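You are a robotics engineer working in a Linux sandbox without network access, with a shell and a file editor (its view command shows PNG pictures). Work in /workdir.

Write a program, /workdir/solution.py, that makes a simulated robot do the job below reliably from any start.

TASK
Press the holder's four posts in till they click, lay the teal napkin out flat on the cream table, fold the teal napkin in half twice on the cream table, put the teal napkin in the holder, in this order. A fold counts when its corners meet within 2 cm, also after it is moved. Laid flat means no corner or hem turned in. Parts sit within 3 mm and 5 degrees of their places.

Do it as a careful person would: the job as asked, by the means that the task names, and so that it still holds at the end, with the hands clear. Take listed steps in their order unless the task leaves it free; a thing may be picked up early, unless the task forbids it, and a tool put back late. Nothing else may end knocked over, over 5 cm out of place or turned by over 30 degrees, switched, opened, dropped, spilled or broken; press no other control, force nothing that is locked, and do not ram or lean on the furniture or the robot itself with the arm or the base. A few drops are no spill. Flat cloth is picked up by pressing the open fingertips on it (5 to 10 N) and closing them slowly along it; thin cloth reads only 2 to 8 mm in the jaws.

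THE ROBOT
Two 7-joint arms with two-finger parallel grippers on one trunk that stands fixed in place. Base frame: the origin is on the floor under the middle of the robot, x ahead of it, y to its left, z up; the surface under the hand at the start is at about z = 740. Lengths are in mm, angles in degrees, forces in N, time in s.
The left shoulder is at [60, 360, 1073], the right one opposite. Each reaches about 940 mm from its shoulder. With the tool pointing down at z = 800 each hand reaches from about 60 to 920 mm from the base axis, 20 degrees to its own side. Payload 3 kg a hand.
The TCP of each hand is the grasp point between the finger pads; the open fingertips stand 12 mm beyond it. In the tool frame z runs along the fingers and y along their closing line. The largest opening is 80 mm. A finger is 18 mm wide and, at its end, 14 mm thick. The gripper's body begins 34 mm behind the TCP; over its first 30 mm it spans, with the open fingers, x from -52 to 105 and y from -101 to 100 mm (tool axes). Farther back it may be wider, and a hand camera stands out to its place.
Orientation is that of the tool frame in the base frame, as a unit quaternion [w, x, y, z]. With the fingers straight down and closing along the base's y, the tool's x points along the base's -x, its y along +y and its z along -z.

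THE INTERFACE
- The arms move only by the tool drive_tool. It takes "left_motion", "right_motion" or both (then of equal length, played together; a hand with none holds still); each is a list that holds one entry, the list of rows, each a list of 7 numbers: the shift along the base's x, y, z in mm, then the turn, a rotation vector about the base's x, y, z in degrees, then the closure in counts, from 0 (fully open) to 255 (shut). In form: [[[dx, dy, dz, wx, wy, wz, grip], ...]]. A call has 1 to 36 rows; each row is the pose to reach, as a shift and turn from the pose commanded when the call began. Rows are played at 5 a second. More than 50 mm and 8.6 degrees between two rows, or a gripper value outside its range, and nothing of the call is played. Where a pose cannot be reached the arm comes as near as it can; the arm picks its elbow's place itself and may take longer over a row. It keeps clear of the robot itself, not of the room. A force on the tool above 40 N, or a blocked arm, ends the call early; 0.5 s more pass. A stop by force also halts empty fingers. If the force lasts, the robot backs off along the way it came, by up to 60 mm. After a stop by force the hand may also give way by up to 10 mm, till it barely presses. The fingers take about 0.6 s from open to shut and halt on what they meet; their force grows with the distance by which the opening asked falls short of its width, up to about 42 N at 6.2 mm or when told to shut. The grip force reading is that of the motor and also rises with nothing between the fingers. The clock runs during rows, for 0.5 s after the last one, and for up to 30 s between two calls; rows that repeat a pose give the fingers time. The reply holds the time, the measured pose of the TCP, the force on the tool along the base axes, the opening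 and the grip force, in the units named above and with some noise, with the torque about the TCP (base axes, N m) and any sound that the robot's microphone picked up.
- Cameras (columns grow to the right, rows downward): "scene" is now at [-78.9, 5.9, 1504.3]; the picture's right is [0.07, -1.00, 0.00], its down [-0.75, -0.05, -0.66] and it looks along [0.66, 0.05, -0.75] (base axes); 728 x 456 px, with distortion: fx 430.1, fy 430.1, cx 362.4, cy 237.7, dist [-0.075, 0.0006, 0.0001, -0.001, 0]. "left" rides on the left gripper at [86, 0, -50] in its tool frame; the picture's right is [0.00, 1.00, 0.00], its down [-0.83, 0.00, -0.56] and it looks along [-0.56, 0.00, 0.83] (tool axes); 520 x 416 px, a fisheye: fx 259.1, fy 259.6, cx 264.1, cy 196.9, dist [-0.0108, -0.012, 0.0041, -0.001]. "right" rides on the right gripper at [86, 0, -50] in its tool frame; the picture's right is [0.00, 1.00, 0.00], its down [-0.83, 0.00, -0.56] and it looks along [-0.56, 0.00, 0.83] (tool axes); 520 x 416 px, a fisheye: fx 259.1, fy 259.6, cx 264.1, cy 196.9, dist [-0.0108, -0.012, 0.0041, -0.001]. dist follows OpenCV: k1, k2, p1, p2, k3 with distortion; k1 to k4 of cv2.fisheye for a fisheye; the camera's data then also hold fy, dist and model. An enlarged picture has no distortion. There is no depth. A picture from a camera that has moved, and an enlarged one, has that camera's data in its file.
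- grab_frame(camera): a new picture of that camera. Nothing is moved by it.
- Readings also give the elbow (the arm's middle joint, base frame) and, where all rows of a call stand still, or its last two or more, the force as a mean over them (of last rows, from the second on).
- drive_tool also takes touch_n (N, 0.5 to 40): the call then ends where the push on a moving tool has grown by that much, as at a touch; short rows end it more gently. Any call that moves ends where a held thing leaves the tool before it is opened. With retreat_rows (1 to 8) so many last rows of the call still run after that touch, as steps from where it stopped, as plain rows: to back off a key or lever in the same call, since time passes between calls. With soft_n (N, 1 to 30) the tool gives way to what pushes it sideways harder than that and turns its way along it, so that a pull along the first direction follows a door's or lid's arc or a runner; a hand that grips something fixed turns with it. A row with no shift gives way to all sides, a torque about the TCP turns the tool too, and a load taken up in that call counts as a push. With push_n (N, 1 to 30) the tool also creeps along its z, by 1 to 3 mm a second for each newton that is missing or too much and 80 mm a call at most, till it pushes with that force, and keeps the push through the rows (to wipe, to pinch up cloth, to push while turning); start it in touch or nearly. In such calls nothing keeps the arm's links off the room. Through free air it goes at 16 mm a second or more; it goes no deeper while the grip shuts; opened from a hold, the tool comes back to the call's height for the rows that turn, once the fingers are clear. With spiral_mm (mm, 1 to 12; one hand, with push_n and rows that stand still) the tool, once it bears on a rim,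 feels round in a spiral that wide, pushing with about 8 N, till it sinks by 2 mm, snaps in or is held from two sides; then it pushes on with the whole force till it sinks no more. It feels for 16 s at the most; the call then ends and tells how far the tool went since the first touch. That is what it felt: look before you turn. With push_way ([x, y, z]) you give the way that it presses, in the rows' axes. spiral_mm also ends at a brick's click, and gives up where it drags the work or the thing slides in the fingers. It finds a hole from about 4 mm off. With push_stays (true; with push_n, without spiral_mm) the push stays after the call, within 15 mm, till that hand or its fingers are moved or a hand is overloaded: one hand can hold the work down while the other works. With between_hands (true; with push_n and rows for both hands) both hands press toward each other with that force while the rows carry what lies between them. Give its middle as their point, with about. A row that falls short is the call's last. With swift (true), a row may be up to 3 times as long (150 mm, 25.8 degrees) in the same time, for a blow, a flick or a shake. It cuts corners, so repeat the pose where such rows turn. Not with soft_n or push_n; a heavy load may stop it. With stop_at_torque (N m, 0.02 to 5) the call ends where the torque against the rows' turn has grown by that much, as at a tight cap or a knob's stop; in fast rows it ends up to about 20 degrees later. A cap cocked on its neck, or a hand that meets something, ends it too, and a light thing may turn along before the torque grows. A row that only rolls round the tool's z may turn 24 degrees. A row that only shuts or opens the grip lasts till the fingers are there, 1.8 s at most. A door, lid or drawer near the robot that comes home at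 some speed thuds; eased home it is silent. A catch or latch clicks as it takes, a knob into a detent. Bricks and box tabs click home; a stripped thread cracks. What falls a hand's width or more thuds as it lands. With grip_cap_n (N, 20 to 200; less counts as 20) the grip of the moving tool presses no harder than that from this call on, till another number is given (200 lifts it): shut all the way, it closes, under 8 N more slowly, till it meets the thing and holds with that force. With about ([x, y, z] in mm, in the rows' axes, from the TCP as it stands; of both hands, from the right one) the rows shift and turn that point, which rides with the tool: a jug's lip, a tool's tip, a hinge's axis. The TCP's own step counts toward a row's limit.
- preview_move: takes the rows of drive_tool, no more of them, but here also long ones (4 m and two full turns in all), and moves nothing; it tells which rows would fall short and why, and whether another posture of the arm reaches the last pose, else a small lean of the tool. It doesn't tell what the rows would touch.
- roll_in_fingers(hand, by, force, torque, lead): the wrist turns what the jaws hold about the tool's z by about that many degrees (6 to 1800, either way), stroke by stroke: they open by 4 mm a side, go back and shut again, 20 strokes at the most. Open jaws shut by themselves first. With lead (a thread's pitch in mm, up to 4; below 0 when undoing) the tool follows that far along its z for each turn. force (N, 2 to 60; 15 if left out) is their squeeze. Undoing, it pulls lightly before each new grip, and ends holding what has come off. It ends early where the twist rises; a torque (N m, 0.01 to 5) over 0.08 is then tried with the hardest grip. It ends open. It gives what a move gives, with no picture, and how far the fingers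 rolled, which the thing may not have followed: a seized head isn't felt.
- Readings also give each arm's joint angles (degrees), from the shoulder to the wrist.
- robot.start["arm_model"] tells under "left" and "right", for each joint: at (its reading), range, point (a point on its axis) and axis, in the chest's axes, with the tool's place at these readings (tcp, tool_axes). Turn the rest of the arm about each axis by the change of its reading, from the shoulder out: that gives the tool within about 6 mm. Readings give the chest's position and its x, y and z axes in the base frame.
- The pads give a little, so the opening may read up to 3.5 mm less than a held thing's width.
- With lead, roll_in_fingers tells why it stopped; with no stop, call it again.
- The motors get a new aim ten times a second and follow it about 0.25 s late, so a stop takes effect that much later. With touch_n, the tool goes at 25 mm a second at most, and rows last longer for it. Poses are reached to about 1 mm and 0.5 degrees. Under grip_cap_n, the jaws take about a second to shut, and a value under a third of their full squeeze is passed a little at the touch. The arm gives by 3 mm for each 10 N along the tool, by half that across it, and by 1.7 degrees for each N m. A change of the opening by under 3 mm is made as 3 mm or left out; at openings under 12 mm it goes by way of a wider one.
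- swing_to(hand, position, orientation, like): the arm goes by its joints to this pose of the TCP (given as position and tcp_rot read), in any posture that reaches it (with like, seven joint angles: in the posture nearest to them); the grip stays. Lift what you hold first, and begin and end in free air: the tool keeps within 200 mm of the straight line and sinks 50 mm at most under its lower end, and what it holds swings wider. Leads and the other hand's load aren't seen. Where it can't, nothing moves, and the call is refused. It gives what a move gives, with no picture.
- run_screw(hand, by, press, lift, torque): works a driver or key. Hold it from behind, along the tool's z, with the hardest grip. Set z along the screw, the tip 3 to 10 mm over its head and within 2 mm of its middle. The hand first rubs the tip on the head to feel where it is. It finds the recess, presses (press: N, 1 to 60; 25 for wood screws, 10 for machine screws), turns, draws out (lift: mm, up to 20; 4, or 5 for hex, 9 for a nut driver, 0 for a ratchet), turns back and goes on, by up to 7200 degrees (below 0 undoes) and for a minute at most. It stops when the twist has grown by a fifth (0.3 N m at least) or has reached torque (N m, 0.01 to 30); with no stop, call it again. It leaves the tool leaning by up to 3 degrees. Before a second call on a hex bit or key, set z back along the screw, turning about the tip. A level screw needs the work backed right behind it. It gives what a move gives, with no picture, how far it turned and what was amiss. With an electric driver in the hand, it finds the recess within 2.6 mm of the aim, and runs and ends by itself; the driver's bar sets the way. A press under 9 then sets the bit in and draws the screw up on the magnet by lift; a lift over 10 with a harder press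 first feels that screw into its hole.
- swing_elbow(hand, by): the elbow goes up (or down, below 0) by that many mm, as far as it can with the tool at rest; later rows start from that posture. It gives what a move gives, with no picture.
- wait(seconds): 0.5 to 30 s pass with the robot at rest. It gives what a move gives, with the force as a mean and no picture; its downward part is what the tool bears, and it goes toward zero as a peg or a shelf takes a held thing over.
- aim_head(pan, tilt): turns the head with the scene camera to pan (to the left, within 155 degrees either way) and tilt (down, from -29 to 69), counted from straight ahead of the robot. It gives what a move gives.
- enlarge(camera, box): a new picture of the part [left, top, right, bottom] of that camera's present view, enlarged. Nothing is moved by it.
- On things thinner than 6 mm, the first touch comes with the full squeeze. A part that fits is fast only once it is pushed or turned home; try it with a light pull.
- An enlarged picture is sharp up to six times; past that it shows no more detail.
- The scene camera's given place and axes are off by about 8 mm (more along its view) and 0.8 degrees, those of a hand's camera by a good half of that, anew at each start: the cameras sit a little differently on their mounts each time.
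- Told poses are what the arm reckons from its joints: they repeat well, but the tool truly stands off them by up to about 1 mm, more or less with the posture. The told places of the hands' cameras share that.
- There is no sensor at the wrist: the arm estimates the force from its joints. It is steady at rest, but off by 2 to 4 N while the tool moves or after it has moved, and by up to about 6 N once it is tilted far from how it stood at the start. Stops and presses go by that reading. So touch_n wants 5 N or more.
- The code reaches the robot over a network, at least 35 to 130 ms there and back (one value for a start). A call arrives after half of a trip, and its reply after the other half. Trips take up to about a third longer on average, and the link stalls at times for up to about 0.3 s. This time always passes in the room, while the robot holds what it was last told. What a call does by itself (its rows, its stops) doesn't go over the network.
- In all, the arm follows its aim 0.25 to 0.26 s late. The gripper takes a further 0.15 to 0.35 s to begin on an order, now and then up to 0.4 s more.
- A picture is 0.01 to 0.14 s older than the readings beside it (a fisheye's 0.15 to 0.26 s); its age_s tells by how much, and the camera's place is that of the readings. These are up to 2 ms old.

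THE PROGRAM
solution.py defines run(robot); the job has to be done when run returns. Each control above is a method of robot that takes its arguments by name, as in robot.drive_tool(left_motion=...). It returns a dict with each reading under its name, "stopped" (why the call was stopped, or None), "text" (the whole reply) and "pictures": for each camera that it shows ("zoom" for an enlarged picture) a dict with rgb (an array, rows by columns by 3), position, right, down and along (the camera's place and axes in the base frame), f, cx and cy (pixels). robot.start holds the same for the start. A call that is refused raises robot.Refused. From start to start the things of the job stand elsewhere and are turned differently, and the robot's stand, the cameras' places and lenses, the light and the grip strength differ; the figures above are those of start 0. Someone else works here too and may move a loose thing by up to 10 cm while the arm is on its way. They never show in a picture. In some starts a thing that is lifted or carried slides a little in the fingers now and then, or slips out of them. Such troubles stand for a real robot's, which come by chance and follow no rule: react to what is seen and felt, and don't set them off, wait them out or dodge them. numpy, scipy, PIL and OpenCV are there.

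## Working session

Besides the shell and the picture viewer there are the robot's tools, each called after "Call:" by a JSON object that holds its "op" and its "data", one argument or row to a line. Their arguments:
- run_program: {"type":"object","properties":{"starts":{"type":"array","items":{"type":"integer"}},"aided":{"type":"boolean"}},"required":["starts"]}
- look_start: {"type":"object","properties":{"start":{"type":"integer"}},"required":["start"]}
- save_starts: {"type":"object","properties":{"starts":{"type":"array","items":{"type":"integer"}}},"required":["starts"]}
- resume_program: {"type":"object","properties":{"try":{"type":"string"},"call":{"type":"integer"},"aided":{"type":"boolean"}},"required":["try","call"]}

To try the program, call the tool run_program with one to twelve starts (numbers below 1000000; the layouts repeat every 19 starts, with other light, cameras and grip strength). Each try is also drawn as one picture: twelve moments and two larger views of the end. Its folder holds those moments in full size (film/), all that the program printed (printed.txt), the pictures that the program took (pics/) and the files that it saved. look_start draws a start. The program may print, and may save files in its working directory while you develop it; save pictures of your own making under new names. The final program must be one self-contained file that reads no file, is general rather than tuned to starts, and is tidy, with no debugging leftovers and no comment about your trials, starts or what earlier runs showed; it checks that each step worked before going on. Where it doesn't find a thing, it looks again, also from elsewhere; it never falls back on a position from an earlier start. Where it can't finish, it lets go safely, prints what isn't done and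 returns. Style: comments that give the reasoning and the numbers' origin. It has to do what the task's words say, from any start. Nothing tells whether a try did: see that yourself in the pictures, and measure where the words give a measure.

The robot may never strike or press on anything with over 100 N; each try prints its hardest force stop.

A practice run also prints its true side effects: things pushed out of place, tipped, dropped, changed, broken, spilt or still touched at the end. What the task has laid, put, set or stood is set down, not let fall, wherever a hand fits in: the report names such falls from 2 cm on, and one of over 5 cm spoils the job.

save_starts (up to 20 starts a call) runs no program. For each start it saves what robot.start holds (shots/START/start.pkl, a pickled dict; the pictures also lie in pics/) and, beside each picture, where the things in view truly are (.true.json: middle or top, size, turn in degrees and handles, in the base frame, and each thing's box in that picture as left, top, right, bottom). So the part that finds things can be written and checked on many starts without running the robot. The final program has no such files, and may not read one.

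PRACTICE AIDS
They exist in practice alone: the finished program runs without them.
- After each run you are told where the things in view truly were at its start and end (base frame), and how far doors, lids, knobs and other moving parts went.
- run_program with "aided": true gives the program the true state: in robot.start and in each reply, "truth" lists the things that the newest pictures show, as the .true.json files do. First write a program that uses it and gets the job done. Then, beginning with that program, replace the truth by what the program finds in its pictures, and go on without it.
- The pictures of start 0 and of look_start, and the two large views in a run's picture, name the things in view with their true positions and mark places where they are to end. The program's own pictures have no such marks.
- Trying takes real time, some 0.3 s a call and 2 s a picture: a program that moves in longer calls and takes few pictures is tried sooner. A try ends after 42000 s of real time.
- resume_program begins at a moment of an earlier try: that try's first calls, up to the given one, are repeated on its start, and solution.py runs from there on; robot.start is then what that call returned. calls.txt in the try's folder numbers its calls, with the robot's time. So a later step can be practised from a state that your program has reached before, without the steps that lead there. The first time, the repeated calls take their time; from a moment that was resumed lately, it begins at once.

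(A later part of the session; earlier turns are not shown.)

```bash
cd /workdir; cat src/g_napkin.py
```

```text
# ---- Steps 2 to 4: the napkin ----

STRETCHES = (420.0, 380.0, 340.0)   # corners are held about 320 apart along a hem, 450 across the middle
MARGIN = 10.0           # the first fold leaves so much of the lower half bare, for a hand to take it by
SLANT = -55.0           # the way in which the first fold is laid; both arms still reach round it
TEAL_AREA = (NAPKIN - LINE) ** 2
POINTED = 46.0          # 14 mm behind its tip an open corner is 30 to 39 wide, one that is turned in over 50
WHOLE = 0.71            # a hem turned in leaves its cells under this share; the fingers' ridges take them to 0.75
NEAT, MEET = 14.0, 19.5     # corners farther apart are drawn together; the task allows 20 mm
ASKEW = 50.0
NEAREST_X = 310.0       # the hands fold up no closer to the trunk
LEFTMOST_LANE = 165.0   # farther left the arms come too close as they turn the napkin
LOW_REACH = 810.0       # from the shoulder, with as much lean as keeps the hand's camera off the table
# By what the napkin is held: how far it then trails, how deep it hangs, and (way to go, height) at the end of laying it.
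LANDING = ((55, 32), (22, 9), (0, 8))
LAYS = {"tip": (440.0, 415.0, LANDING), "tips": (345.0, 318.0, LANDING), "hem": (370.0, 336.0, ((70, 50), (0, 30)))}
# A brisk start, as (way gone, height over the hem's touch) row by row. The cloth swings back by some 30 degrees
# in a quarter of its period of 1 s; coming down so, even a creased hem trails and does not tuck under.
FLING = np.array([(0, 10), (145, -10), (243, -118), (320, -200)])
OVERHANG = 70.0         # three times as deep as a tuck; from about 130 on the napkin would slide off the table
# Laying down the strip that hangs doubled, as (way to go, height, lean). Its halves spread like a tent;
# fingers that point back take the front one behind the vertical, so that it trails too.
# At a slope of 31 degrees the corners are dragged, also over the holder's edge, and none tucks under.
DOUBLED_LAY = ((251, 205, -40), (251, 175, -40), (221, 157, -40), (135, 106, -40), (67, 53, -40), (43, 33, -29),
               (20, 15, -18), (0, 11, -12))
CREASE_SPOT = np.array([80.0, 8.0])     # hands that stop here on the holder leave the napkin in its middle
CARRY_HEIGHT = 245.0    # the doubled strip then hangs 25 mm over the posts


class Napkin:
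    """Lays the napkin flat, folds it twice and puts it in the holder."""

    def __init__(self, room):
        self.room, self.rig, self.hands = room, room.rig, Hands(room)
        self.near, self.far = room.table[0] + np.array([-0.5, 0.5]) * TABLE_SIZE[0]
        self.hem_x = max(self.near + 30, 430.0)     # from a near hem that lies here the left hand can lift it high
        self.laid = None    # where the hands last let go, and the way they were going
        self.tried = []     # (hand, place) of the pinches made so far
        self.chance = np.random.default_rng(0)

    @property
    def spot(self):
        """Where the first fold is made: as far out as the right arm and the far wall allow, so the wrists are well bent."""
        y, (x0, y0, _) = np.clip(self.room.table[1] + 45, 78, 150), SHOULDER["right"]
        return np.array([min(self.room.table[0] + 35, x0 + math.sqrt(735.0 ** 2 - (y - y0) ** 2)), y])

    def clear_lane(self):
        """Slides the holder to the table's right edge; the work is done between it and the block."""
        room = self.room
        room.slide_holder(np.array([750.0, room.table[1] - TABLE_SIZE[1] / 2 + 142,
                                    90 * round(room.holder[2] / 90)]), 15.0, 8.0)
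        room.refind_block()
        right = placed(rectangle(HOLDER_SIDE, HOLDER_SIDE), room.holder)[:, 1].max()
        left = placed(rectangle(*BLOCK_SIZE), room.block)[:, 1].min()
        room.lane = min(right + 280, max((right + left) / 2, left - 225), LEFTMOST_LANE)
        log("lane", round(self.room.lane), "near", round(self.near), "between", round(right), round(left)); dump_state(room)  # DEV

    def see(self, tag="", level=TABLE_Z + 2, away=HANDS):
        """The napkin's outline from the head, which turns if it has to search; those hands get out of its way."""
        room = self.room
        room.park(away)
        for aim in HEAD_AIMS:
            view, cream = room.look_from(aim), room.cream["scene"]
            rough = Outline(view, cream, room.table, level)
            if rough.found:
                low, high = rough.points.min(0) - 60, rough.points.max(0) + 60
                view = self.rig.enlarge(view, [(x, y, level) for x in (low[0], high[0]) for y in (low[1], high[1])])
                outline = Outline(view, cream, room.table, level)
                if outline.found:
                    keep(room, tag, view); log("SEE", tag, "#%d" % (len(SAVED) - 1), outline.box.round(), round(outline.length), round(outline.width), "fill", round(outline.fill, 3), "cell", outline.cells[[15, 7, 3]].round(2).tolist(), "area", round(outline.area / 1000), "C", sum(t.true for t in outline.tips), told(self.rig), "t", round(self.rig.now["time_s"]))  # DEV
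                    return outline
        raise Trouble("the napkin is not to be seen")

    def sight(self, outline, pinches, poses):
        """Hovers, and returns each hand's view and the shift that it calls for; None if that fails."""
        if not self.hands.hover(pinches, poses):
            log("  hover failed", self.hands.poses())  # DEV
            return None
        views, shifts = {}, {}
        for hand, pinch in pinches.items():
            view, cream = self.room.look(hand), self.room.cream[hand]
            shift, agreement = outline.shift_to(view, cream, pinch.place)
            keep(self.room, "hover", view, hand); log("  shift", hand, shift, round(agreement, 2))  # DEV
            if agreement < 0.3:     # it has been moved; flat cloth in its place scores 0.8 and more, a heap 0.5
                return None
            found = pinch.corner and find_corner(view, cream, pinch.corner[0] + shift, *pinch.corner[1:], 26.0)
            if pinch.corner: log("  end", hand, found and found[0] - pinch.corner[0], found and near_truth(self.rig, found[0], *pinch.corner[1:]))  # DEV
            views[hand], shifts[hand] = view, found[0] - pinch.corner[0] if found else shift
        return views, shifts

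    def lay_way(self, hold, end, ahead, grip):
        """The way that lays the hanging cloth down behind the hands, which stop at `end`.

        Where there is room, they go farther than it is long, which draws it straight.
        """
        (length, hang, last), angle = LAYS[grip], wrap(angle_of(ahead), 180)
        for lead in (140, 110, 80, 55, 30, 10, -15, -30)[0 if hold.gap else 3:]:
            start = end - (length + lead) * ahead
            if start[0] > NEAREST_X and self.hands.passable([hold.poses(start, TOUCH_Z + hang + 35, angle)]):
                break
        first = FLING * [min(1.0, (length + lead - 80) / FLING[-1, 0]), 1] if hold.gap else ((0, 5), (lead + 25, -55))
        marks = [(length + lead - gone, hang + z) for gone, z in ((0, 35), *first)] + list(last)
        return [hold.poses(end - back * ahead, TOUCH_Z + z, angle) for back, z in marks]

    # -- laying it flat --

    def is_pointed(self, place, out, brush=False):
        """Whether a hand sees the corner near that place lie open; if it may, it brushes a blunt one and looks again."""
        room = self.room
        for brushed in (not brush, True):
            stroke = self.hands.stroke(place, out)
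            if stroke is None:
                log("  no stroke", place)  # DEV
                break
            hand, lookout, way = stroke
            room.park([OTHER[hand]])
            room.travel(hand, lookout, rest=1)
            view = room.look(hand)
            found = find_tip(view, room.cream[hand], place, out)
            keep(room, "corner", view, hand); log("  corner", hand, place.astype(int), found and (found[0].astype(int), found[1]), corner_truth(self.rig, view, place))  # DEV
            if found is None:
                break
            way, place = [pose.moved(at(found[0] - place, 0)) for pose in way], found[0]
            if found[1] < POINTED:
                return True
            if brushed or not all(room.clear(hand, pose, 0.0) for pose in way):
                break
            room.travel(hand, way[0].at_height(TRAVEL_Z))
            self.hands.brush(hand, way)
        return False

    def trailed(self, place):
        """How far behind the hands a place lay when they last let go."""
        return 0.0 if self.laid is None else (self.laid[0] - place) @ self.laid[1]

    def slide(self, outline, *legs):
        """Slides the lying napkin through each leg's stops (x, y, angle of the hands); returns its outline then, or None."""
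        hands, ways = self.hands, [self.hands.glide_way(leg) for leg in legs]
        self.room.park()
        if not (all(ways) and hands.passable(sum(ways, [])) and self.rig.can_follow(hands.approach(ways[0][0]) + sum(ways, []))):
            log("  no glide", legs, [bool(w) for w in ways])  # DEV
            return None
        if self.sight(outline, {hand: Pinch(pose.p[:2], pose.yaw, GLIDE_JAWS) for hand, pose in ways[0][0].items()}, ways[0][0]):
            self.laid = None
            for way in ways:
                hands.glide(way)
            return self.see("slid")
        return None

    def scrape(self, outline):
        """Hangs the near hem over the table's edge and draws it back, which opens whatever is tucked under there.

        The fingers stand near the hem that leads, for cloth pleats if more than about 130 mm of it is pushed.
        """
        (right, _), (far_right, _), (far_left, _), (left, _) = outline.corners()
        hem, angle = (left.place + right.place) / 2, wrap(angle_of(left.place - right.place) - 90)
        depth, lane = dist(hem, (far_left.place + far_right.place) / 2) - 100, self.room.lane
        log(" scrape")  # DEV
        return self.slide(outline, [(*(hem + 125 * heading(angle)), angle), (self.near - OVERHANG + 125, lane, 0)],
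                          [(self.near - OVERHANG + depth, lane, 0), (self.hem_x + depth, lane, 0)])

    def turn(self, outline, way):
        """Turns the napkin by a quarter, with the fingers on a diagonal, which keeps it square."""
        start, x, y = wrap(outline.box[2], 90) - 45 * way, self.hem_x + NAPKIN / 2, self.room.lane - 10
        log(" turn", way)  # DEV
        return self.slide(outline, [(*outline.box[:2], start), (x, y, 0), (x, y, 45 * way)])

    def square_up(self, outline):
        """Slides the napkin to where both hands can best take its near hem."""
        angle, x = wrap(outline.box[2], 90), self.hem_x + NAPKIN / 2 + 10
        lead = 80 * np.sign(x - outline.box[0])
        log(" square up")  # DEV
        self.slide(outline, [(*(outline.box[:2] + lead * heading(angle)), angle), (x + lead, self.room.lane, 0)])

    def mend(self, outline, doubtful):
        """Opens those of its four corners that are doubtful, with their hems; returns the outline, or None if that fails."""
        def is_sound(k, brush=False):
            tip, out = outline.corners()[k]
            log("  quarter", k, round(outline.quarter_share(tip.place, out), 2))  # DEV
            return outline.quarter_share(tip.place, out) > WHOLE and self.is_pointed(tip.place, out, brush)

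        flawed, scraped = [doubt and not is_sound(k) for k, doubt in enumerate(doubtful)], [False] * 4
        while outline and any(flawed):
            # Hem k ends at corner k: the near one, the right one and so on. Of equal needs, the least turn wins.
            needs = {k: int(flawed[k - 1]) + int(flawed[k]) for k in (0, 3, 1, 2) if not scraped[k]}
            if not any(needs.values()):
                return None
            hem = max(needs, key=needs.get)
            if hem == 0:
                # The brush is for what is turned in on top; it comes second, as it would set the crease of a tuck.
                outline, scraped[0] = self.scrape(outline), True
                for k in (0, 3):
                    flawed[k] = bool(outline) and flawed[k] and not is_sound(k, True)
            else:
                way = -1 if hem == 1 else 1
                outline, flawed, scraped = self.turn(outline, way), list(np.roll(flawed, way)), list(np.roll(scraped, way))
        return outline and self.see("mended")

    def lay_flat(self):
        """Takes the napkin up and lays it down till it lies flat, and returns its outline."""
        grip, narrow = None, 0
        for _ in range(40):
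            outline = self.see("s0")
            nearly = grip == "hem" or outline.cells[15] > 0.78 and outline.area > 0.96 * TEAL_AREA
            if outline.area > 0.78 * TEAL_AREA and outline.fill > 0.85:
                # Corners that were held by their tips are left ridged; the next hold, by a hem, sees to those.
                mended = self.mend(outline, [nearly or self.trailed(tip.place) > 190 for tip, _ in outline.corners()])
                outline = mended or self.see("s0b")
                if nearly and mended and outline.cells[15] > WHOLE and outline.area > 0.95 * TEAL_AREA:
                    log('FLAT')  # DEV
                    return outline
            # A side that is rolled in only drops open when the napkin hangs from the other one; that is turned to the front.
            narrow = narrow + 1 if outline.fill > 0.8 and 0.6 < outline.area / TEAL_AREA < 0.84 else 0
            if narrow == 2:
                way = 1 if sum(tip.out[1] for tip in outline.tips if tip.true) > 0 else -1
                outline, narrow = self.turn(outline, way) or self.see(), 0
            for _, grip, pinches, way in self.moves(outline):
                if self.spread(outline, grip, pinches, way):
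                    break
            else:
                raise Trouble("no part of the napkin can be reached")
        raise Trouble("the napkin would not lie flat")

    def tip_worth(self, tip):
        """How likely a tip is one of the napkin's corners; they hang lowest, so they trail when it is laid down."""
        return ((3.0 if tip.true else np.interp(tip.opening, (60, 100, 140), (1.6, 1.0, 0.2)))
                + np.interp(self.trailed(tip.place), (70, 220), (0, 2)))

    def pair_worth(self, outline, a, b):
        """How likely two tips are the ends of one hem; from those the napkin hangs flat."""
        span, line = dist(a.place, b.place), unit(b.place - a.place)
        worth = self.tip_worth(a) + self.tip_worth(b) + np.interp(span, (150, 340, 390, 430), (0, 1.5, 1.5, -3))
        # Between opposite corners the outline is much longer than a hem.
        worth += np.interp(abs(wrap(a.along - b.along, outline.girth)), (400, 480), (0, -5))
        # A true corner's hems run off at 135 degrees to its way out.
        return worth + sum(np.interp(tip.out @ way, (-0.96, -0.86, -0.5, -0.2), (-2, 1.5, 1.5, 0))
                           for tip, way in ((a, line), (b, -line)) if tip.true)

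    def tip_pinch(self, tip):
        """A corner buckles best along a hem. A blunt tip may be a corner that is turned in; the pinch keeps behind that."""
< truncated lines 241-289 >
....gap = hold.gap and max(hold.gap, gap)
            return [hold.poses(middle, high)] + self.lay_way(hold, end(hold), ahead, grip)

        poses = hands.plan(pinches, lambda hold: lift(hold) + lay(hold, STRETCHES[-1] if grip == "tips" else 295))
        if poses is None:
            return False
        log(" move", grip, way, {h: p.place.astype(int) for h, p in pinches.items()})  # DEV
        self.tried += [(hand, pinch.place) for hand, pinch in pinches.items()]
        sights = self.sight(outline, pinches, poses)
        if sights is None:
            return True
        poses = shifted(poses, sights[1])
        hands.pinch(poses)
        for hand, pose in poses.items():
            deeper = pose.moved(at(12 * unit(outline.middle - pose.p[:2]), 0))
            if not hands.holds(hand) and pinches[hand].free and self.room.clear(hand, deeper, 56.0):
                hands.pinch({hand: deeper}, 56.0)
        if all(map(hands.holds, poses)) and hands.carry(lift(Hold(hands.poses())), 200) and hands.untwist():
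            if grip == "tips":
                hands.draw_taut(next((gap for gap in STRETCHES if hands.passable(lay(Hold(hands.poses()), gap))), 320), 8.0)
            else:
                hands.draw_taut(Hold(hands.poses()).gap + 40, 3.0)
            log("  hang", round(Hold(hands.poses()).gap), [self.rig.width(h) for h in poses])  # DEV
            self.laid, down = (end(Hold(hands.poses())), ahead), lay(Hold(hands.poses()))
            if grip == "tip":
                hands.carry(down[1:2], 150, rest=4) and hands.carry(down[2:], 150)
            elif hands.carry(down[1:2], 150) and hands.fling(down[2:6]) and hands.carry(down[6:], 150) and grip == "hem":
                hands.iron_out()
                return True
        hands.let_go()
        return True

    # -- folding --

    def take(self, poses, patch=None):
        """Pinches, and lets go again unless all hold and the left hand sees that patch of table bared of every layer."""
        hands = self.hands
        held = hands.pinch(poses)
        probe(hands, "held")  # DEV
        if held and patch is not None:
            hands.shift(40 * UP, speed=100, rest=1)
            view = self.room.look("left")
            left_behind = teal_in(view, self.room.cream["left"], patch).mean()
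            keep(self.room, "behind", view, "left"); SAVED[-1]["patch"] = patch; log("  left behind", round(left_behind, 2))  # DEV
            held = left_behind < 0.2 and self.rig.width("left") > TWO_LAYERS
        if not held:
            hands.unpinch(poses)
        return held

    def take_hem(self, outline, route):
        """Takes up the near hem by its corners, if a route then leads on; True if both hands hold."""
        out, reach = outline.side(180)
        along = {hand: SIDE[hand] * left_of(out) for hand in HANDS}
        pinches = {hand: hem_pinch(outline.box[:2] + reach * out - NAPKIN / 2 * along[hand], -out, along[hand]) for hand in HANDS}
        poses = self.hands.plan(pinches, route)
        sights = self.sight(outline, pinches, poses) if poses else self.square_up(outline)
        if not sights: log("  no edge", poses, {h: self.hands.stances(h, p) for h, p in pinches.items()})  # DEV
        return sights and self.take(shifted(poses, sights[1]))

    def take_middle(self, outline, route):
        """Takes up both layers of the strip along the line that halves it; True if both hands hold."""
        ahead, line = heading(outline.box[2]), heading(outline.box[2] + 90)
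        rim = outline.box[:2] + outline.width / 2 * line
        pinches = crease_pinches(rim, ahead)
        poses = self.hands.plan(pinches, route)
        sights = poses and self.sight(outline, pinches, poses)
        if not sights:
            log("  no middle", poses)  # DEV
            return False
        views, shifts = sights

        def edge(hand, guess, inward):
            return find_edge(views[hand], self.room.cream[hand], guess, inward)

        across = edge("left", rim, -line)
        across = (shifts["left"] @ line if across is None else -across) * line
        for hand, depth in (("left", 45), ("right", 140)):
            rear, front = (edge(hand, rim - depth * line - way * NAPKIN / 2 * ahead, way * ahead) for way in (1, -1))
            shifts[hand] = across + (shifts[hand] @ ahead if rear is None or front is None else (rear - front) / 2) * ahead
        C = corners(self.rig); log("  middle", C is not None and ((C[:, :2] - rim - shifts["left"]) @ np.array([ahead, line]).T).round().astype(int).tolist())  # DEV
        return self.take(shifted(poses, shifts), level_grid(rim + across, -line, ahead, (28, 48), (-8, 8)))

    def arc(self, hold, hem, ahead, foot):
        """The last quarter of a fold, up to 30 mm over the lower half, which lies `ahead` of its hem.

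        The fingertips are to land `foot` short of that hem, and keep inside the circle that would draw the cloth taut.
        """
        marks = [[NAPKIN / 2, 4] + (NAPKIN / 2 - foot - slack) * heading(turn)
                 for turn, slack in ((102, 26), (119, 26), (135, 22), (151, 12), (164, 10))] + [(foot, 30)]
        return [hold.poses(hem + s * ahead, TOUCH_Z + z, wrap(angle_of(ahead), 180)) for s, z in marks]

    def fold_over(self, way, hem, ahead, foot):
        """Goes that way and on along the arc; True if the hands still hold at its end.

        The hands' cameras see where the lower half's corners have come to lie, and the arc is set by that.
        """
        hands, hold = self.hands, Hold(self.hands.poses())
        for part, speed in ((slice(0, 3), 140), (slice(3, 4), 100), (slice(4, 5), 70)):
            if not hands.carry(way + self.arc(hold, hem, ahead, foot)[part], speed, rest=2):
                return False
            way, line, middles = [], left_of(ahead), {}
            for hand in HANDS:
                view, out = self.room.look(hand), SIDE[hand] * line
                found = find_corner(view, self.room.cream[hand], hem + NAPKIN / 2 * out, ahead, -out, 50.0)
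                keep(self.room, "arc", view, hand); log("  lying", hand, found and ((found[0] - NAPKIN / 2 * out - hem) @ np.array([ahead, line]).T, near_truth(self.rig, found[0], ahead, -out)))  # DEV
                if found is not None:
                    middles[hand] = found[0] - NAPKIN / 2 * out
            if len(middles) == 2:
                # The ends are a side apart along the line, so what they differ by square to it is the hem's turn.
                ahead = unit(ahead - line * ((middles["left"] - middles["right"]) @ ahead) / NAPKIN)
            hem = np.mean(list(middles.values()), 0) if middles else hem
        return hands.carry(self.arc(hold, hem, ahead, foot)[5:], 70)

    def fold_first(self, outline):
        """Lifts the napkin by its near hem, lays its lower half down aslant, and comes back over that.

        Aslant, because the hands can't stand behind each other as close as the second fold would need.
        """
        hands, ahead, foot = self.hands, heading(SLANT), HEM_INSET + MARGIN
        hem, hang = self.spot - NAPKIN / 4 * ahead, LAYS["hem"][1]

        def lead(hold):
            return next((s for s in (-140, -120, -100) if hold.poses(hem + s * ahead, TOUCH_Z + hang + 35, SLANT)), -80)

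        def run_up(hold):   # more than half is laid down; rolling that back keeps the upper half taut
            marks = [*FLING[:3] + [lead(hold), hang], (NAPKIN / 2 + 38, NAPKIN / 2 - 62)]
            return [hold.poses(hem + s * ahead, TOUCH_Z + z, SLANT) for s, z in marks]

        def lift(hold):
            return hold.lift_way(hem + lead(hold) * ahead, TOUCH_Z + hang + 35, SLANT)

        def route(hold):    # the cameras have to be on the side of the lower hem
            return max(map(abs, hold.yaws.values())) < 45 and lift(hold) + run_up(hold) + self.arc(hold, hem, ahead, foot)

        if self.take_hem(outline, route):
            if hands.carry(lift(Hold(hands.poses())), 180) and hands.untwist():
                hands.draw_taut(Hold(hands.poses()).gap + 40, 3.0)
                probe(hands, "hang"); self.ids = held_ids(hands)  # DEV
                way = run_up(Hold(hands.poses()))
                if hands.fling(way[:3]) and self.fold_over(way[3:], hem, ahead, foot):
                    hands.iron_out()
                    return
            hands.let_go()

    def fold_second(self, outline):
        """Lifts the strip by its middle, so that it hangs doubled, and lays it down; True if the hands hold it then.

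        An end of two layers could only be taken by a deep loop, which would leave its corners creased.
        """
        hands, end = self.hands, np.array([636.0, self.room.lane - 5])

        def lay(hold):
            return [hold.poses(end - [back, 0], TOUCH_Z + z, 0, lean) for back, z, lean in DOUBLED_LAY]

        def lift(hold):
            return hold.lift_way(end - [130, 0], TOUCH_Z + DOUBLED_LAY[0][1])

        if self.take_middle(outline, lambda hold: lift(hold) + lay(hold) + self.loading_way(hold)):
            hold = Hold(hands.poses())
            if hands.carry(lift(hold) + lay(hold)[:1], 120, rest=4) and hands.carry(lay(hold)[1:], 90):
                probe(hands, "down")  # DEV
                return True
            hands.let_go()
        return False

    def match(self, place, out, mending):
        """How far apart a hand sees the layers' corners near that place; if mending, it then draws the top one to the others."""
        room, stance = self.room, self.hands.lookout(place, out)
        if not stance:
            log("  no nudge", place, out)  # DEV
            return np.inf
        (hand, lookout), level = stance, room.level_at(place)
        room.park([OTHER[hand]])
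        room.travel(hand, lookout, opening=0.0, rest=1)
        window = [at(p, level) for p in placed(rectangle(140, 140) - 45, (*place, angle_of(out) - 45))]
        view = self.rig.enlarge(room.look(hand), window, hand)
        keep(room, "match", view, hand); SAVED[-1].update(place=place, out=out, level=level, ids=self.ids)  # DEV
        layers = true_layers(self, place)  # DEV
        if layers is None:
            return np.inf
        top, misfit = layers[0], spatial.distance.pdist(layers).max()
        shift = (layers[1:].min(0) + layers[1:].max(0)) / 2 - 6 * out - top
        log("  match", hand, round(misfit), ((layers - top) @ np.array([heading(angle_of(out) + t) for t in (45, -45)]).T).round().astype(int).tolist())  # DEV
        if mending and NEAT < misfit < 45 and np.linalg.norm(shift) > 5:
            self.hands.nudge(hand, top, out, shift)
        return misfit

    def corners_meet(self, corners):
        """Whether the layers meet at each (place, way out) of a fold's open corners, after mending them up to twice."""
        for mending in (True, True, False):
            misfit = max(self.match(place, out, mending) for place, out in corners)
            if misfit < NEAT:
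                break
        return misfit < MEET

    def strip_misfit(self, outline):
        """About how far the corners are from meeting: each half sticks out by half of it."""
        return max(abs(outline.length - 367), 2 * abs(outline.width - 180), 400 * (0.945 - outline.fill))

    def square_misfit(self, outline):
        return max(2 * abs(outline.length - 192), abs(outline.width - 180), 400 * (0.945 - outline.fill))

    # -- into the holder --

    def fetch_holder(self):
        """Slides the holder to the right of the strip; turned so, both hands reach all of it there."""
        room = self.room
        room.slide_holder(np.array([578.0, room.table[1] - TABLE_SIZE[1] / 2 + 217,
                                    30 + 90 * round((room.holder[2] - 15) / 90)]), 9.0, 5.0)

    def loading_way(self, hold):
        place, angle = self.room.holder[:2], wrap(self.room.holder[2], 90)
        return [hold.poses(placed(CREASE_SPOT - [back, 0], (*place, angle)), HOLDER_Z + TIP + z, angle, lean)
                for back, z, lean in ((251, CARRY_HEIGHT, -40), *DOUBLED_LAY[1:])]

    def load(self):
        """Checks the folded napkin as it lies free in the parted jaws, takes it again and lays it between the posts.

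        The fingers stay at its crease, since from a fresh pinch of four layers the inner ones would slip.
        """
        hands = self.hands
        hands.loosen()
        probe(hands, "loose")  # DEV
        folded = self.square_misfit(self.see("fold_second", away=())) < ASKEW
        gaps(self.rig, "fold_second", heading(0)); table_view(self); log(" folded", folded); folded = True  # DEV
        if folded and hands.tighten():
            probe(hands, "tight"); lay_tests(self, TESTS)  # DEV
            hold = Hold(hands.poses())
            way = [hold.poses(hold.middle - [130, 0], HOLDER_Z + TIP + CARRY_HEIGHT)] + self.loading_way(hold)
            if hands.carry(way[:2], 120, rest=4):
                probe(hands, "hang")  # DEV
                hands.carry(way[2:], 90)
            probe(hands, "down")  # DEV
        hands.let_go()

    def is_loaded(self, outline):
        own = own_places(outline.points, self.room.holder)
        return np.abs(own).max() < 125 and outline.length < 225 and outline.width > 145 and outline.fill > 0.8

    def fold_and_load(self, outline):
        """From the flat napkin on; True if it is seen to lie folded between the posts at the end."""
        for _ in range(3):
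            if outline.area > 0.92 * TEAL_AREA:     # it stays flat if it has not been got hold of
                self.fold_first(outline)
                outline = self.see("fold_first")
                gaps(self.rig, "fold_first", heading(outline.box[2])); log(" misfit", round(self.strip_misfit(outline)))  # DEV
        for _ in range(3):
            if self.strip_misfit(outline) > 30 or not self.corners_meet([outline.corner(SLANT + 180 + turn) for turn in (-45, 45)]):
                return False
            self.fetch_holder()
            if self.fold_second(self.see("fetched")):
                self.load()
                outline = self.see("loaded", HOLDER_Z + 4)
                gaps(self.rig, "loaded", heading(30))  # DEV
                done = self.is_loaded(outline) and self.corners_meet([outline.corner(wrap(self.room.holder[2], 90) + 135)])
                gaps(self.rig, "matched", heading(30)); done = done and not AGAIN  # DEV
                return done
            outline = self.see("unpinched")
        return False

    def run(self):
        """Where a step has failed its check, it all begins again with laying the napkin flat."""
        for _ in range(6):
            self.clear_lane()
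            if self.fold_and_load(self.lay_flat()):
                return
            outline = self.see()
            if self.room.level_at(outline.middle) > TABLE_Z:
                self.hands.heap_aside(outline, [])
        raise Trouble("the napkin is not folded and in the holder")
```

```bash
cd /workdir; cat src/e_shape.py; cat src/zdev.py
```

```text
# ---- Making out the napkin ----

NAPKIN = 372.0      # its side; pale lines part it into four by four cells
CELL = 84.0         # the teal of a cell
LINE = 9.0          # the pale line on two sides of each cell; so two hems have a pale border and two have none


class Tip:
    """A point of the outline: its place, the way out from it, its opening angle, and how far round it lies."""

    def __init__(self, place, out, opening, along):
        self.place, self.out, self.opening, self.along = place, out, opening, along
        self.true = False   # whether it is one of the napkin's own corners
    def __repr__(self): return f"{'C' if self.true else 't'}{self.place.astype(int)}"  # DEV


def teal_in(view, cream, grid):
    """Which points of a grid the view shows as teal: over about half of the napkin's own tint."""
    tint = view.sample(grid, tints(view, cream))[..., 0] * seen(view, grid)
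    return tint < (min(-0.15, 0.45 * np.median(tint[tint < -0.15])) if np.any(tint < -0.15) else -0.15)


class Outline:
    """The napkin as one view shows it, taken to lie at one height."""

    def __init__(self, view, cream, table, level=TABLE_Z + 2):
        chart = self.chart = Chart(table, np.array([360.0, 510.0]), 1.5)
        self.view, self.cream, self.level = view, cream, level
        self.teal = teal_in(view, cream, chart.grid(level)) & chart.mask(placed(rectangle(*TABLE_SIZE), table))
        # Closing by 14 mm bridges the pale lines.
        size = 2 * round(7 / chart.step) + 1
        whole = cv2.morphologyEx(self.teal.astype(np.uint8), cv2.MORPH_CLOSE,
                                 cv2.getStructuringElement(cv2.MORPH_ELLIPSE, (size, size)))
        contours = cv2.findContours(whole, cv2.RETR_EXTERNAL, cv2.CHAIN_APPROX_NONE)[0]
        contour = max(contours, key=cv2.contourArea, default=np.zeros((1, 1, 2), np.int32))
        self.area = cv2.contourArea(contour) * chart.step ** 2
        self.found = self.area > CELL ** 2
        if self.found:
            points = ndimage.gaussian_filter1d(chart.places(contour[:, 0]), 1.0, axis=0, mode="wrap")
            way = np.r_[0, np.cumsum(np.linalg.norm(np.roll(points, -1, 0) - points, axis=1))]
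            marks = np.arange(0, way[-1], 2.0)
            self.points = np.transpose([np.interp(marks, way[:-1], column, period=way[-1]) for column in points.T])
            self.mask, self.girth = chart.mask(self.points), way[-1]
            self.middle = chart.places(np.argwhere(self.mask).mean(0)[::-1])
            self.tips = self.find_tips()
            self.mark_corners()
            middle, sides, angle = cv2.minAreaRect(self.points.astype(np.float32))
            self.box = np.array([*middle, wrap(angle + 90 * (sides[0] < sides[1]), 180)])    # along its length
            self.length, self.width = max(sides), min(sides)
            self.fill = self.area / np.prod(sides)

    def find_tips(self):
        """The outline's points, judged over 40 mm to each side."""
        back, ahead = np.roll(self.points, 20, 0) - self.points, np.roll(self.points, -20, 0) - self.points
        back, ahead = (v / np.linalg.norm(v, axis=1, keepdims=True) for v in (back, ahead))
        turn = np.degrees(np.arctan2(ahead[:, 0] * back[:, 1] - ahead[:, 1] * back[:, 0], np.sum(ahead * back, 1)))
        opening = (turn * np.sign(cv2.contourArea(self.points.astype(np.float32), True))) % 360
        sharp = (opening == ndimage.minimum_filter1d(opening, 25, mode="wrap")) & (opening < 150)
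        return [Tip(self.points[i], unit(-back[i] - ahead[i]), opening[i], 2.0 * i) for i in np.flatnonzero(sharp)]

    def mark_corners(self):
        """A true corner is the tip of a whole cell; a fold cuts its cells short."""
        labels = ndimage.label(ndimage.binary_erosion(self.teal & self.mask))[0]
        # Each patch as a share of a cell; the erosion takes 0.07 off it.
        shares = np.r_[0, np.bincount(labels.ravel())[1:]] * (self.chart.step / CELL) ** 2
        self.shares, self.cells = ndimage.maximum_filter((shares * (shares < 1.15))[labels], 9), -np.sort(-np.r_[shares, np.zeros(16)])
        for label in np.flatnonzero((shares > 0.55) & (shares < 1.25)):
            cell = self.chart.places(np.argwhere(labels == label)[:, ::-1]).astype(np.float32)
            box = cv2.minAreaRect(cell)
            fill = len(cell) * self.chart.step ** 2 / np.prod(box[1])
            if fill < 0.72 or min(box[1]) < 0.7 * CELL or max(box[1]) > 1.2 * CELL:
                continue
            for tip in self.tips:
                for vertex in cv2.boxPoints(box):
                    out = unit(vertex - box[0])
                    if dist(vertex, tip.place) < 17 and tip.opening < 120 and out @ tip.out > 0.9:
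                        tip.true, tip.out = True, out

    def wholeness(self, a, b):
        """The least share of a cell along the side from a to b: about 0.9 where that is a hem lying flat."""
        inward = unit(left_of(b - a))
        places = np.linspace(a, b, 9)[1::2] + 45 * np.sign(inward @ (self.middle - a)) * inward
        return ndimage.map_coordinates(self.shares, self.chart.cells(places).T[::-1], order=0).min()

    def quarter_share(self, place, out):
        """The least share of a cell among the four at a corner."""
        places = placed(list(itertools.product((-45, -130), repeat=2)), (*place, angle_of(out) - 45))
        return ndimage.map_coordinates(self.shares, self.chart.cells(places).T[::-1], order=0).min()

    def corners(self):
        """The tips that lie outermost along its box's diagonals, each with that diagonal: near right, far right and so on."""
        ways = [heading(wrap(self.box[2], 90) + turn) for turn in (-135, -45, 45, 135)]
        return [(max(self.tips, key=lambda tip: tip.place @ out), out) for out in ways]

    def depth(self, place):
        """How far inside the outline a place lies."""
        return cv2.pointPolygonTest(self.points.astype(np.float32), (float(place[0]), float(place[1])), True)

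    def side(self, angle):
        """The way out from the box's side that faces nearest to that angle, and how far out that side lies."""
        turn = 90 * round((angle - self.box[2]) / 90)
        return heading(self.box[2] + turn), (self.width if turn % 180 else self.length) / 2

    def corner(self, angle):
        """Its outermost point toward the box's corner that faces nearest to that angle, and the way out from it."""
        out = heading(angle + wrap(self.box[2] + 45 - angle, 90))
        return self.points[np.argmax(self.points @ out)], out

    def shift_to(self, view, cream, place):
        """How far a closer view puts the cloth round that place from here, and how well the two then agree."""
        patch, wide = Chart(place, 90.0, 1.5), Chart(place, 111.0, 1.5)
        grid = patch.grid(self.level)
        close = (teal_in(view, cream, grid) - 0.5) * seen(view, grid)
        cells = self.chart.cells(wide.grid(0)).astype(np.float32)
        own = cv2.remap(self.teal.astype(np.float32), cells[..., 0], cells[..., 1], cv2.INTER_LINEAR) - 0.5
        _, best, _, cell = cv2.minMaxLoc(cv2.matchTemplate(own, close.astype(np.float32), cv2.TM_CCORR))
        return patch.origin - wide.places(cell), best / max(np.sum(close ** 2), 1.0)


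def cloth_in(view, cream, grid):
    """Which points of a grid, in steps of 0.5 mm, show the napkin with its pale border."""
    teal = teal_in(view, cream, grid)
    tint, gap = view.sample(grid, tints(view, cream))[..., 0], ndimage.distance_transform_edt(~teal) * 0.5
    # The border is bluer than the table beside it by 0.06 and more; in a shadow both are redder, but less so than the floor.
    table = (gap > 12) & (gap < 26) & ndimage.binary_erosion(abs(tint - 0.05) < 0.13, iterations=4) & seen(view, grid)
    beside = cv2.GaussianBlur(tint * table, (0, 0), 24) / np.maximum(cv2.GaussianBlur(np.float32(table), (0, 0), 24), 1e-3)
    return ndimage.binary_opening(teal | (tint < beside - 0.04) & (gap < 12) & seen(view, grid), iterations=3)


def level_grid(origin, ahead, across, rows, columns, level=TABLE_Z):
    """Points on a lying cloth, in steps of 0.5 mm over those two ranges."""
    grid = origin + np.arange(*rows, 0.5)[:, None, None] * ahead + np.arange(*columns, 0.5)[:, None] * across
    return np.dstack([grid, np.full(grid.shape[:2], level + 2)])


def find_tip(view, cream, place, out):
    """The cloth's outermost point near a place, and its width 14 mm behind that; or None."""
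    grid = level_grid(place, out, left_of(out), (-70, 70), (-70, 70))
    cloth = cloth_in(view, cream, grid)
    end = max(np.flatnonzero(cloth.sum(1) > 2), default=0)
    if not 28 <= end < len(cloth) - 1 or not cloth[end - 6].any():
        return None
    return grid[end - 6][cloth[end - 6]].mean(0)[:2] + 3 * out, cloth[end - 28].sum() * 0.5


def edge_points(cloth, visible, lines):
    """(line, first point with cloth) for those lines of a grid on which bare table is seen before it."""
    lines = lines[lines < len(cloth)]
    first = cloth[lines].argmax(1)
    return np.c_[lines, first][(first > 20) & visible[lines, first - 20]]


def find_edge(view, cream, guess, inward):
    """How far inward of a guess the cloth's edge lies; or None."""
    grid = level_grid(guess, left_of(inward), inward, (-35, 35), (-45, 45))
    points = edge_points(cloth_in(view, cream, grid), seen(view, grid), np.arange(0, len(grid), 4))
    return np.median(points[:, 1]) / 2 - 45 if len(points) > 12 else None


def find_corner(view, cream, guess, ahead, across, reach, length=110.0):
    """Where a hem meets a side within `reach` of a guess, and the way that hem runs; or None.

    The cloth lies `ahead` of the hem and `across` from the side. So much of the hem's length is used.
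    """
    grid = level_grid(guess, ahead, across, (-reach - 25, reach + 70), (-reach - 25, reach + length))
    cloth, visible = cloth_in(view, cream, grid), seen(view, grid)
    hem = edge_points(cloth.T, visible.T, int(2 * (2 * reach + 25)) + np.arange(0, 120, 4))
    if len(hem) < 8:
        return None
    side = edge_points(cloth, visible, int(np.median(hem[:, 1])) + np.arange(24, 100, 4))
    if len(side) < 8:
        return None
    column = np.median(side[:, 1])
    hem = edge_points(cloth.T, visible.T, int(column) + np.arange(20, int(2 * length), 4))
    if len(hem) < 20:
        return None
    slope = stats.theilslopes(hem[:, 1], hem[:, 0])[0]
    row = np.median(hem[:, 1] - slope * (hem[:, 0] - column))
    column += slope * (np.median(side[:, 0]) - row)
    return grid[0, 0, :2] + (row * ahead + column * across) / 2, unit(across + slope * ahead)
SAVED=[]
def nap(rig):
    t=rig.now.get('truth') or []; t=t['things'] if isinstance(t,dict) else t
    return next((x for x in t if x['name']=='teal napkin'),None)
def corners(rig):
    n=nap(rig); return None if n is None else np.array(n['own_corners'])
def keep(room,tag,v,camera='scene'):
    SAVED.append(dict(tag=tag,camera=camera,picture=dict(v.picture,rgb=cv2.imencode('.jpg',v.rgb,[cv2.IMWRITE_JPEG_QUALITY,95,cv2.IMWRITE_JPEG_SAMPLING_FACTOR,cv2.IMWRITE_JPEG_SAMPLING_FACTOR_444])[1]),t=room.rig.now['time_s'],mount=room.rig.mount[camera],cream=room.cream[camera],truth=nap(room.rig),table=room.table,holder=room.holder,block=room.block))
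def dump_state(room):
    pickle.dump(dict(mount=room.rig.mount,cream=room.cream,table=room.table,holder=room.holder,block=room.block,home=room.home,lane=room.lane,seated=room.seated),open('state.pkl','wb'))
def restore(room):
    import base64
    s=pickle.loads(base64.b64decode(STATE)); room.rig.mount.update(s.pop('mount')); room.__dict__.update(s); dump_state(room)
def told(rig):
    n=nap(rig)
    if n is None: return ''
    C=np.array(n['own_corners']); d=lambda i,j: round(dist(C[i],C[j]))
    return f"| open {n['lies_open']} top {n['top_z']:.0f} hems {d(0,1)} {d(1,2)} {d(2,3)} {d(3,0)} diag {d(0,2)} {d(1,3)} z {C[:,2].astype(int)}"
def centring(rig,poses,ahead,offset):
    C=corners(rig)
    if C is None: return ''
    C=C[:,:2]; s=C@ahead; lo,hi=C[s<s.mean()],C[s>=s.mean()]; a=left_of(ahead); out=[]
    for h,p in poses.items():
        f=lambda S: np.interp(p.p[:2]@a,*zip(*sorted((c@a,c@ahead) for c in S))) if np.ptp(S@a)>100 else (S@ahead).mean()
        out.append(round(float(p.p[:2]@ahead-(f(lo)+f(hi))/2),1))
    return out,'border ok' if (C[0]-C.mean(0))@offset>0 else 'BORDER WRONG'
HOLDERS=np.array([[604, -82], [653, -169], [452, -187], [489, -148], [570, -197], [602, -277], [557, -118], [490, -12], [662, -166], [627, -216], [660, -147], [669, -214], [530, -87], [694, -195], [519, -75], [468, -175], [546, -122], [789, -148], [729, -228]])
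def K(room): return int(np.argmin(np.linalg.norm(HOLDERS-room.home[:2],axis=1)))
def corner_truth(rig,view,place):
    C=corners(rig)
    if C is None: return ''
    k=int(np.argmin(np.linalg.norm(C[:,:2]-place,axis=1))); out=unit(C[k,:2]-C[:,:2].mean(0))
    return f"c{k} out {(C[k,:2]-place)@out:.0f} z {C[k,2]-740:.0f}"
def near_truth(rig,place,ahead,across):
    C=corners(rig)
    if C is None: return ''
    return [(k,round((c[:2]-place)@ahead),round((c[:2]-place)@across)) for k,c in enumerate(C) if dist(c[:2],place)<45 and c[2]<770]
def probe(H,tag):
    rig=H.rig
    if 'truth' not in rig.now: return
    for h in H.pinches: keep(H.room,tag,rig.look(h),h)
    C=corners(rig)
    if C is None: return
    hold=Hold(H.poses()); h=next(iter(H.pinches)); a=hold.angle if hold.gap else wrap(rig.pose(h).yaw,180); F=np.array([at(heading(a),0),at(heading(a+90),0),UP])
    log('  @'+tag,round(hold.gap),[rig.width(h) for h in H.pinches],[(F@(c-rig.pose(h).p)).round().astype(int).tolist() for c in C])
def gaps(rig,tag,ahead):
    rig.look('scene'); C=corners(rig)
    if C is None: return
    F=np.array([at(ahead,0),at(left_of(ahead),0),UP]); base=C[np.argmin(C[:,2])]
    log('  #'+tag,'max',round(max(dist(a,b) for a in C for b in C)),[(F@(c-base)).round().astype(int).tolist() for c in C])
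def top_view(n,outline,tag):
    room=n.room; h='right'; yaw=bearing(h,outline.box[:2])
    room.travel(h,Pose(at(outline.box[:2]-10*heading(yaw),1000),yaw,-12*heading(yaw)) if dist(outline.box[:2],SHOULDER[h][:2])<650 else Pose(at(outline.box[:2]-20*heading(yaw),1000),yaw),rest=1)
    keep(room,'top_'+tag,room.look(h),h); room.park()
def corner_views(n):
    room=n.room; rig=n.rig; C=corners(rig)
    for h,p in n.hands.poses().items(): pass
    hold=Hold(n.hands.poses()); rig.go({h:p.at_height(TRAVEL_Z).moved(at(40*heading(hold.angle),0)) for h,p in n.hands.poses().items()},rest=2)
    for h in HANDS: keep(room,'f1corner',room.look(h),h)
TESTS=''; AGAIN=False
def way_of(hold,marks,origin,angle,z0):
    return [hold.poses(placed((s,y),(*origin,angle)),z0+z,angle,lean) for s,y,z,lean in marks]
def lay_test(n,tag,marks,origin,angle,z0,speed=90,high=245):
    H=n.hands; hold=Hold(H.poses())
    if not all(map(H.holds,HANDS)): return
    way=way_of(hold,marks,origin,angle,z0); up=hold.poses(hold.middle-130*heading(hold.angle),HOLDER_Z+TIP+245,hold.angle)
    if not H.passable(way): log('  impassable',tag); return
    H.carry([up]+way[:1],130,rest=4)
    H.carry(way[1:],speed); probe(H,'down_'+tag)
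def lay_tests(n,names):
    for k in names.split(): lay_test(n,k,globals()[k],n.room.holder[:2],wrap(n.room.holder[2],90),HOLDER_Z+TIP)
def stack_views(n,outline):
    room=n.room; rig=n.rig; a=wrap(room.holder[2],90); c=placed((-92,95),(*room.holder[:2],a))
    for tag,h,yaw,back,z in (('stack_top','right',a,10,900),('stack_left','left',a-90-30,-10,850)):
        room.travel(h,Pose(at(c+back*heading(yaw),z),yaw),rest=2); v=room.look(h); keep(room,tag,v,h)
        px=v.project(np.array([at(c+[dx,dy],760) for dx in(-55,55) for dy in(-55,55)])); box=np.r_[np.maximum(px.min(0),0),np.minimum(px.max(0),v.size-1)]
        try: keep(room,tag+'_zoom',View(rig.note(rig.robot.enlarge(camera=h,box=[int(x) for x in box]))['pictures']['zoom'],rig.mount[h]),h)
        except rig.robot.Refused: log('zoom refused',box)
        room.park()
    top_view(n,outline,'loaded')

def held_ids(H):
    C=corners(H.rig)
    return None if C is None else [int(np.argmin(np.linalg.norm(C-H.rig.pose(h).p,axis=1))) for h in HANDS[::-1]]
def true_layers(n,place):
    C=corners(n.rig); near=[k for k in range(4) if dist(C[k,:2],place)<80]; top=[k for k in n.ids if k in near][:1]; rest=[k for k in near if k not in n.ids]
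    return C[top+rest,:2] if top and rest else None
def table_view(n):
    room=n.room; c=n.rig.pose('left').p[:2]+[-165,10]
    v=n.rig.enlarge(room.look('scene'),[at(p,742) for p in placed(rectangle(150,150)-40,(*c,90))]); keep(room,'table_corner',v); SAVED[-1].update(place=c,out=heading(135),level=TABLE_Z,ids=n.ids)
```

```bash
cd /workdir; cat runs/161_start127/log.txt | head -30; ls runs/161_start127/pics; cat > /tmp/b1.py <<'E'
import sys; sys.path.insert(0,'/tmp')
from off import *
from dev import *
ims=[]
for f in ['004','006']:
    v=m.View(pic(f'/workdir/runs/161_start127/pics/{f}_scene.png'))
    cream=m.cream_of(v,m.placed(m.rectangle(450,750),(675,75,0)))
    ch=m.Chart((674,335),160.,0.8); g=ch.grid(752)
    ims+= [v.sample(g), v.sample(g,m.beech_map(v,cream))*255]
sheet(ims,4)
E
python3 /tmp/b1.py
```

```text
   table [772.  22.   0.] 0.65
   holder [ 690.9 -194.2  -16. ] 0.8 [62 67 67 67]
   table [768.  22.   0.] 0.65
   holder [ 689.7 -193.9  -16. ] 0.79 [67 67 67 67]
   table [772.  18.   0.] 0.74
   holder [ 690.6 -195.3  -16.2] 0.8 [57 67 67 67]
   table [772.  22.   0.] 0.66
   holder [ 691.7 -193.7  -16. ] 0.8 [66 67 67 67]
TROUBLE the table, the holder or the posts' block was not found
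000_left.json
000_left.png
000_right.json
000_right.png
000_scene.json
000_scene.png
004_scene.json
004_scene.png
006_scene.json
006_scene.png
008_scene.json
008_scene.png
010_scene.json
010_scene.png
```

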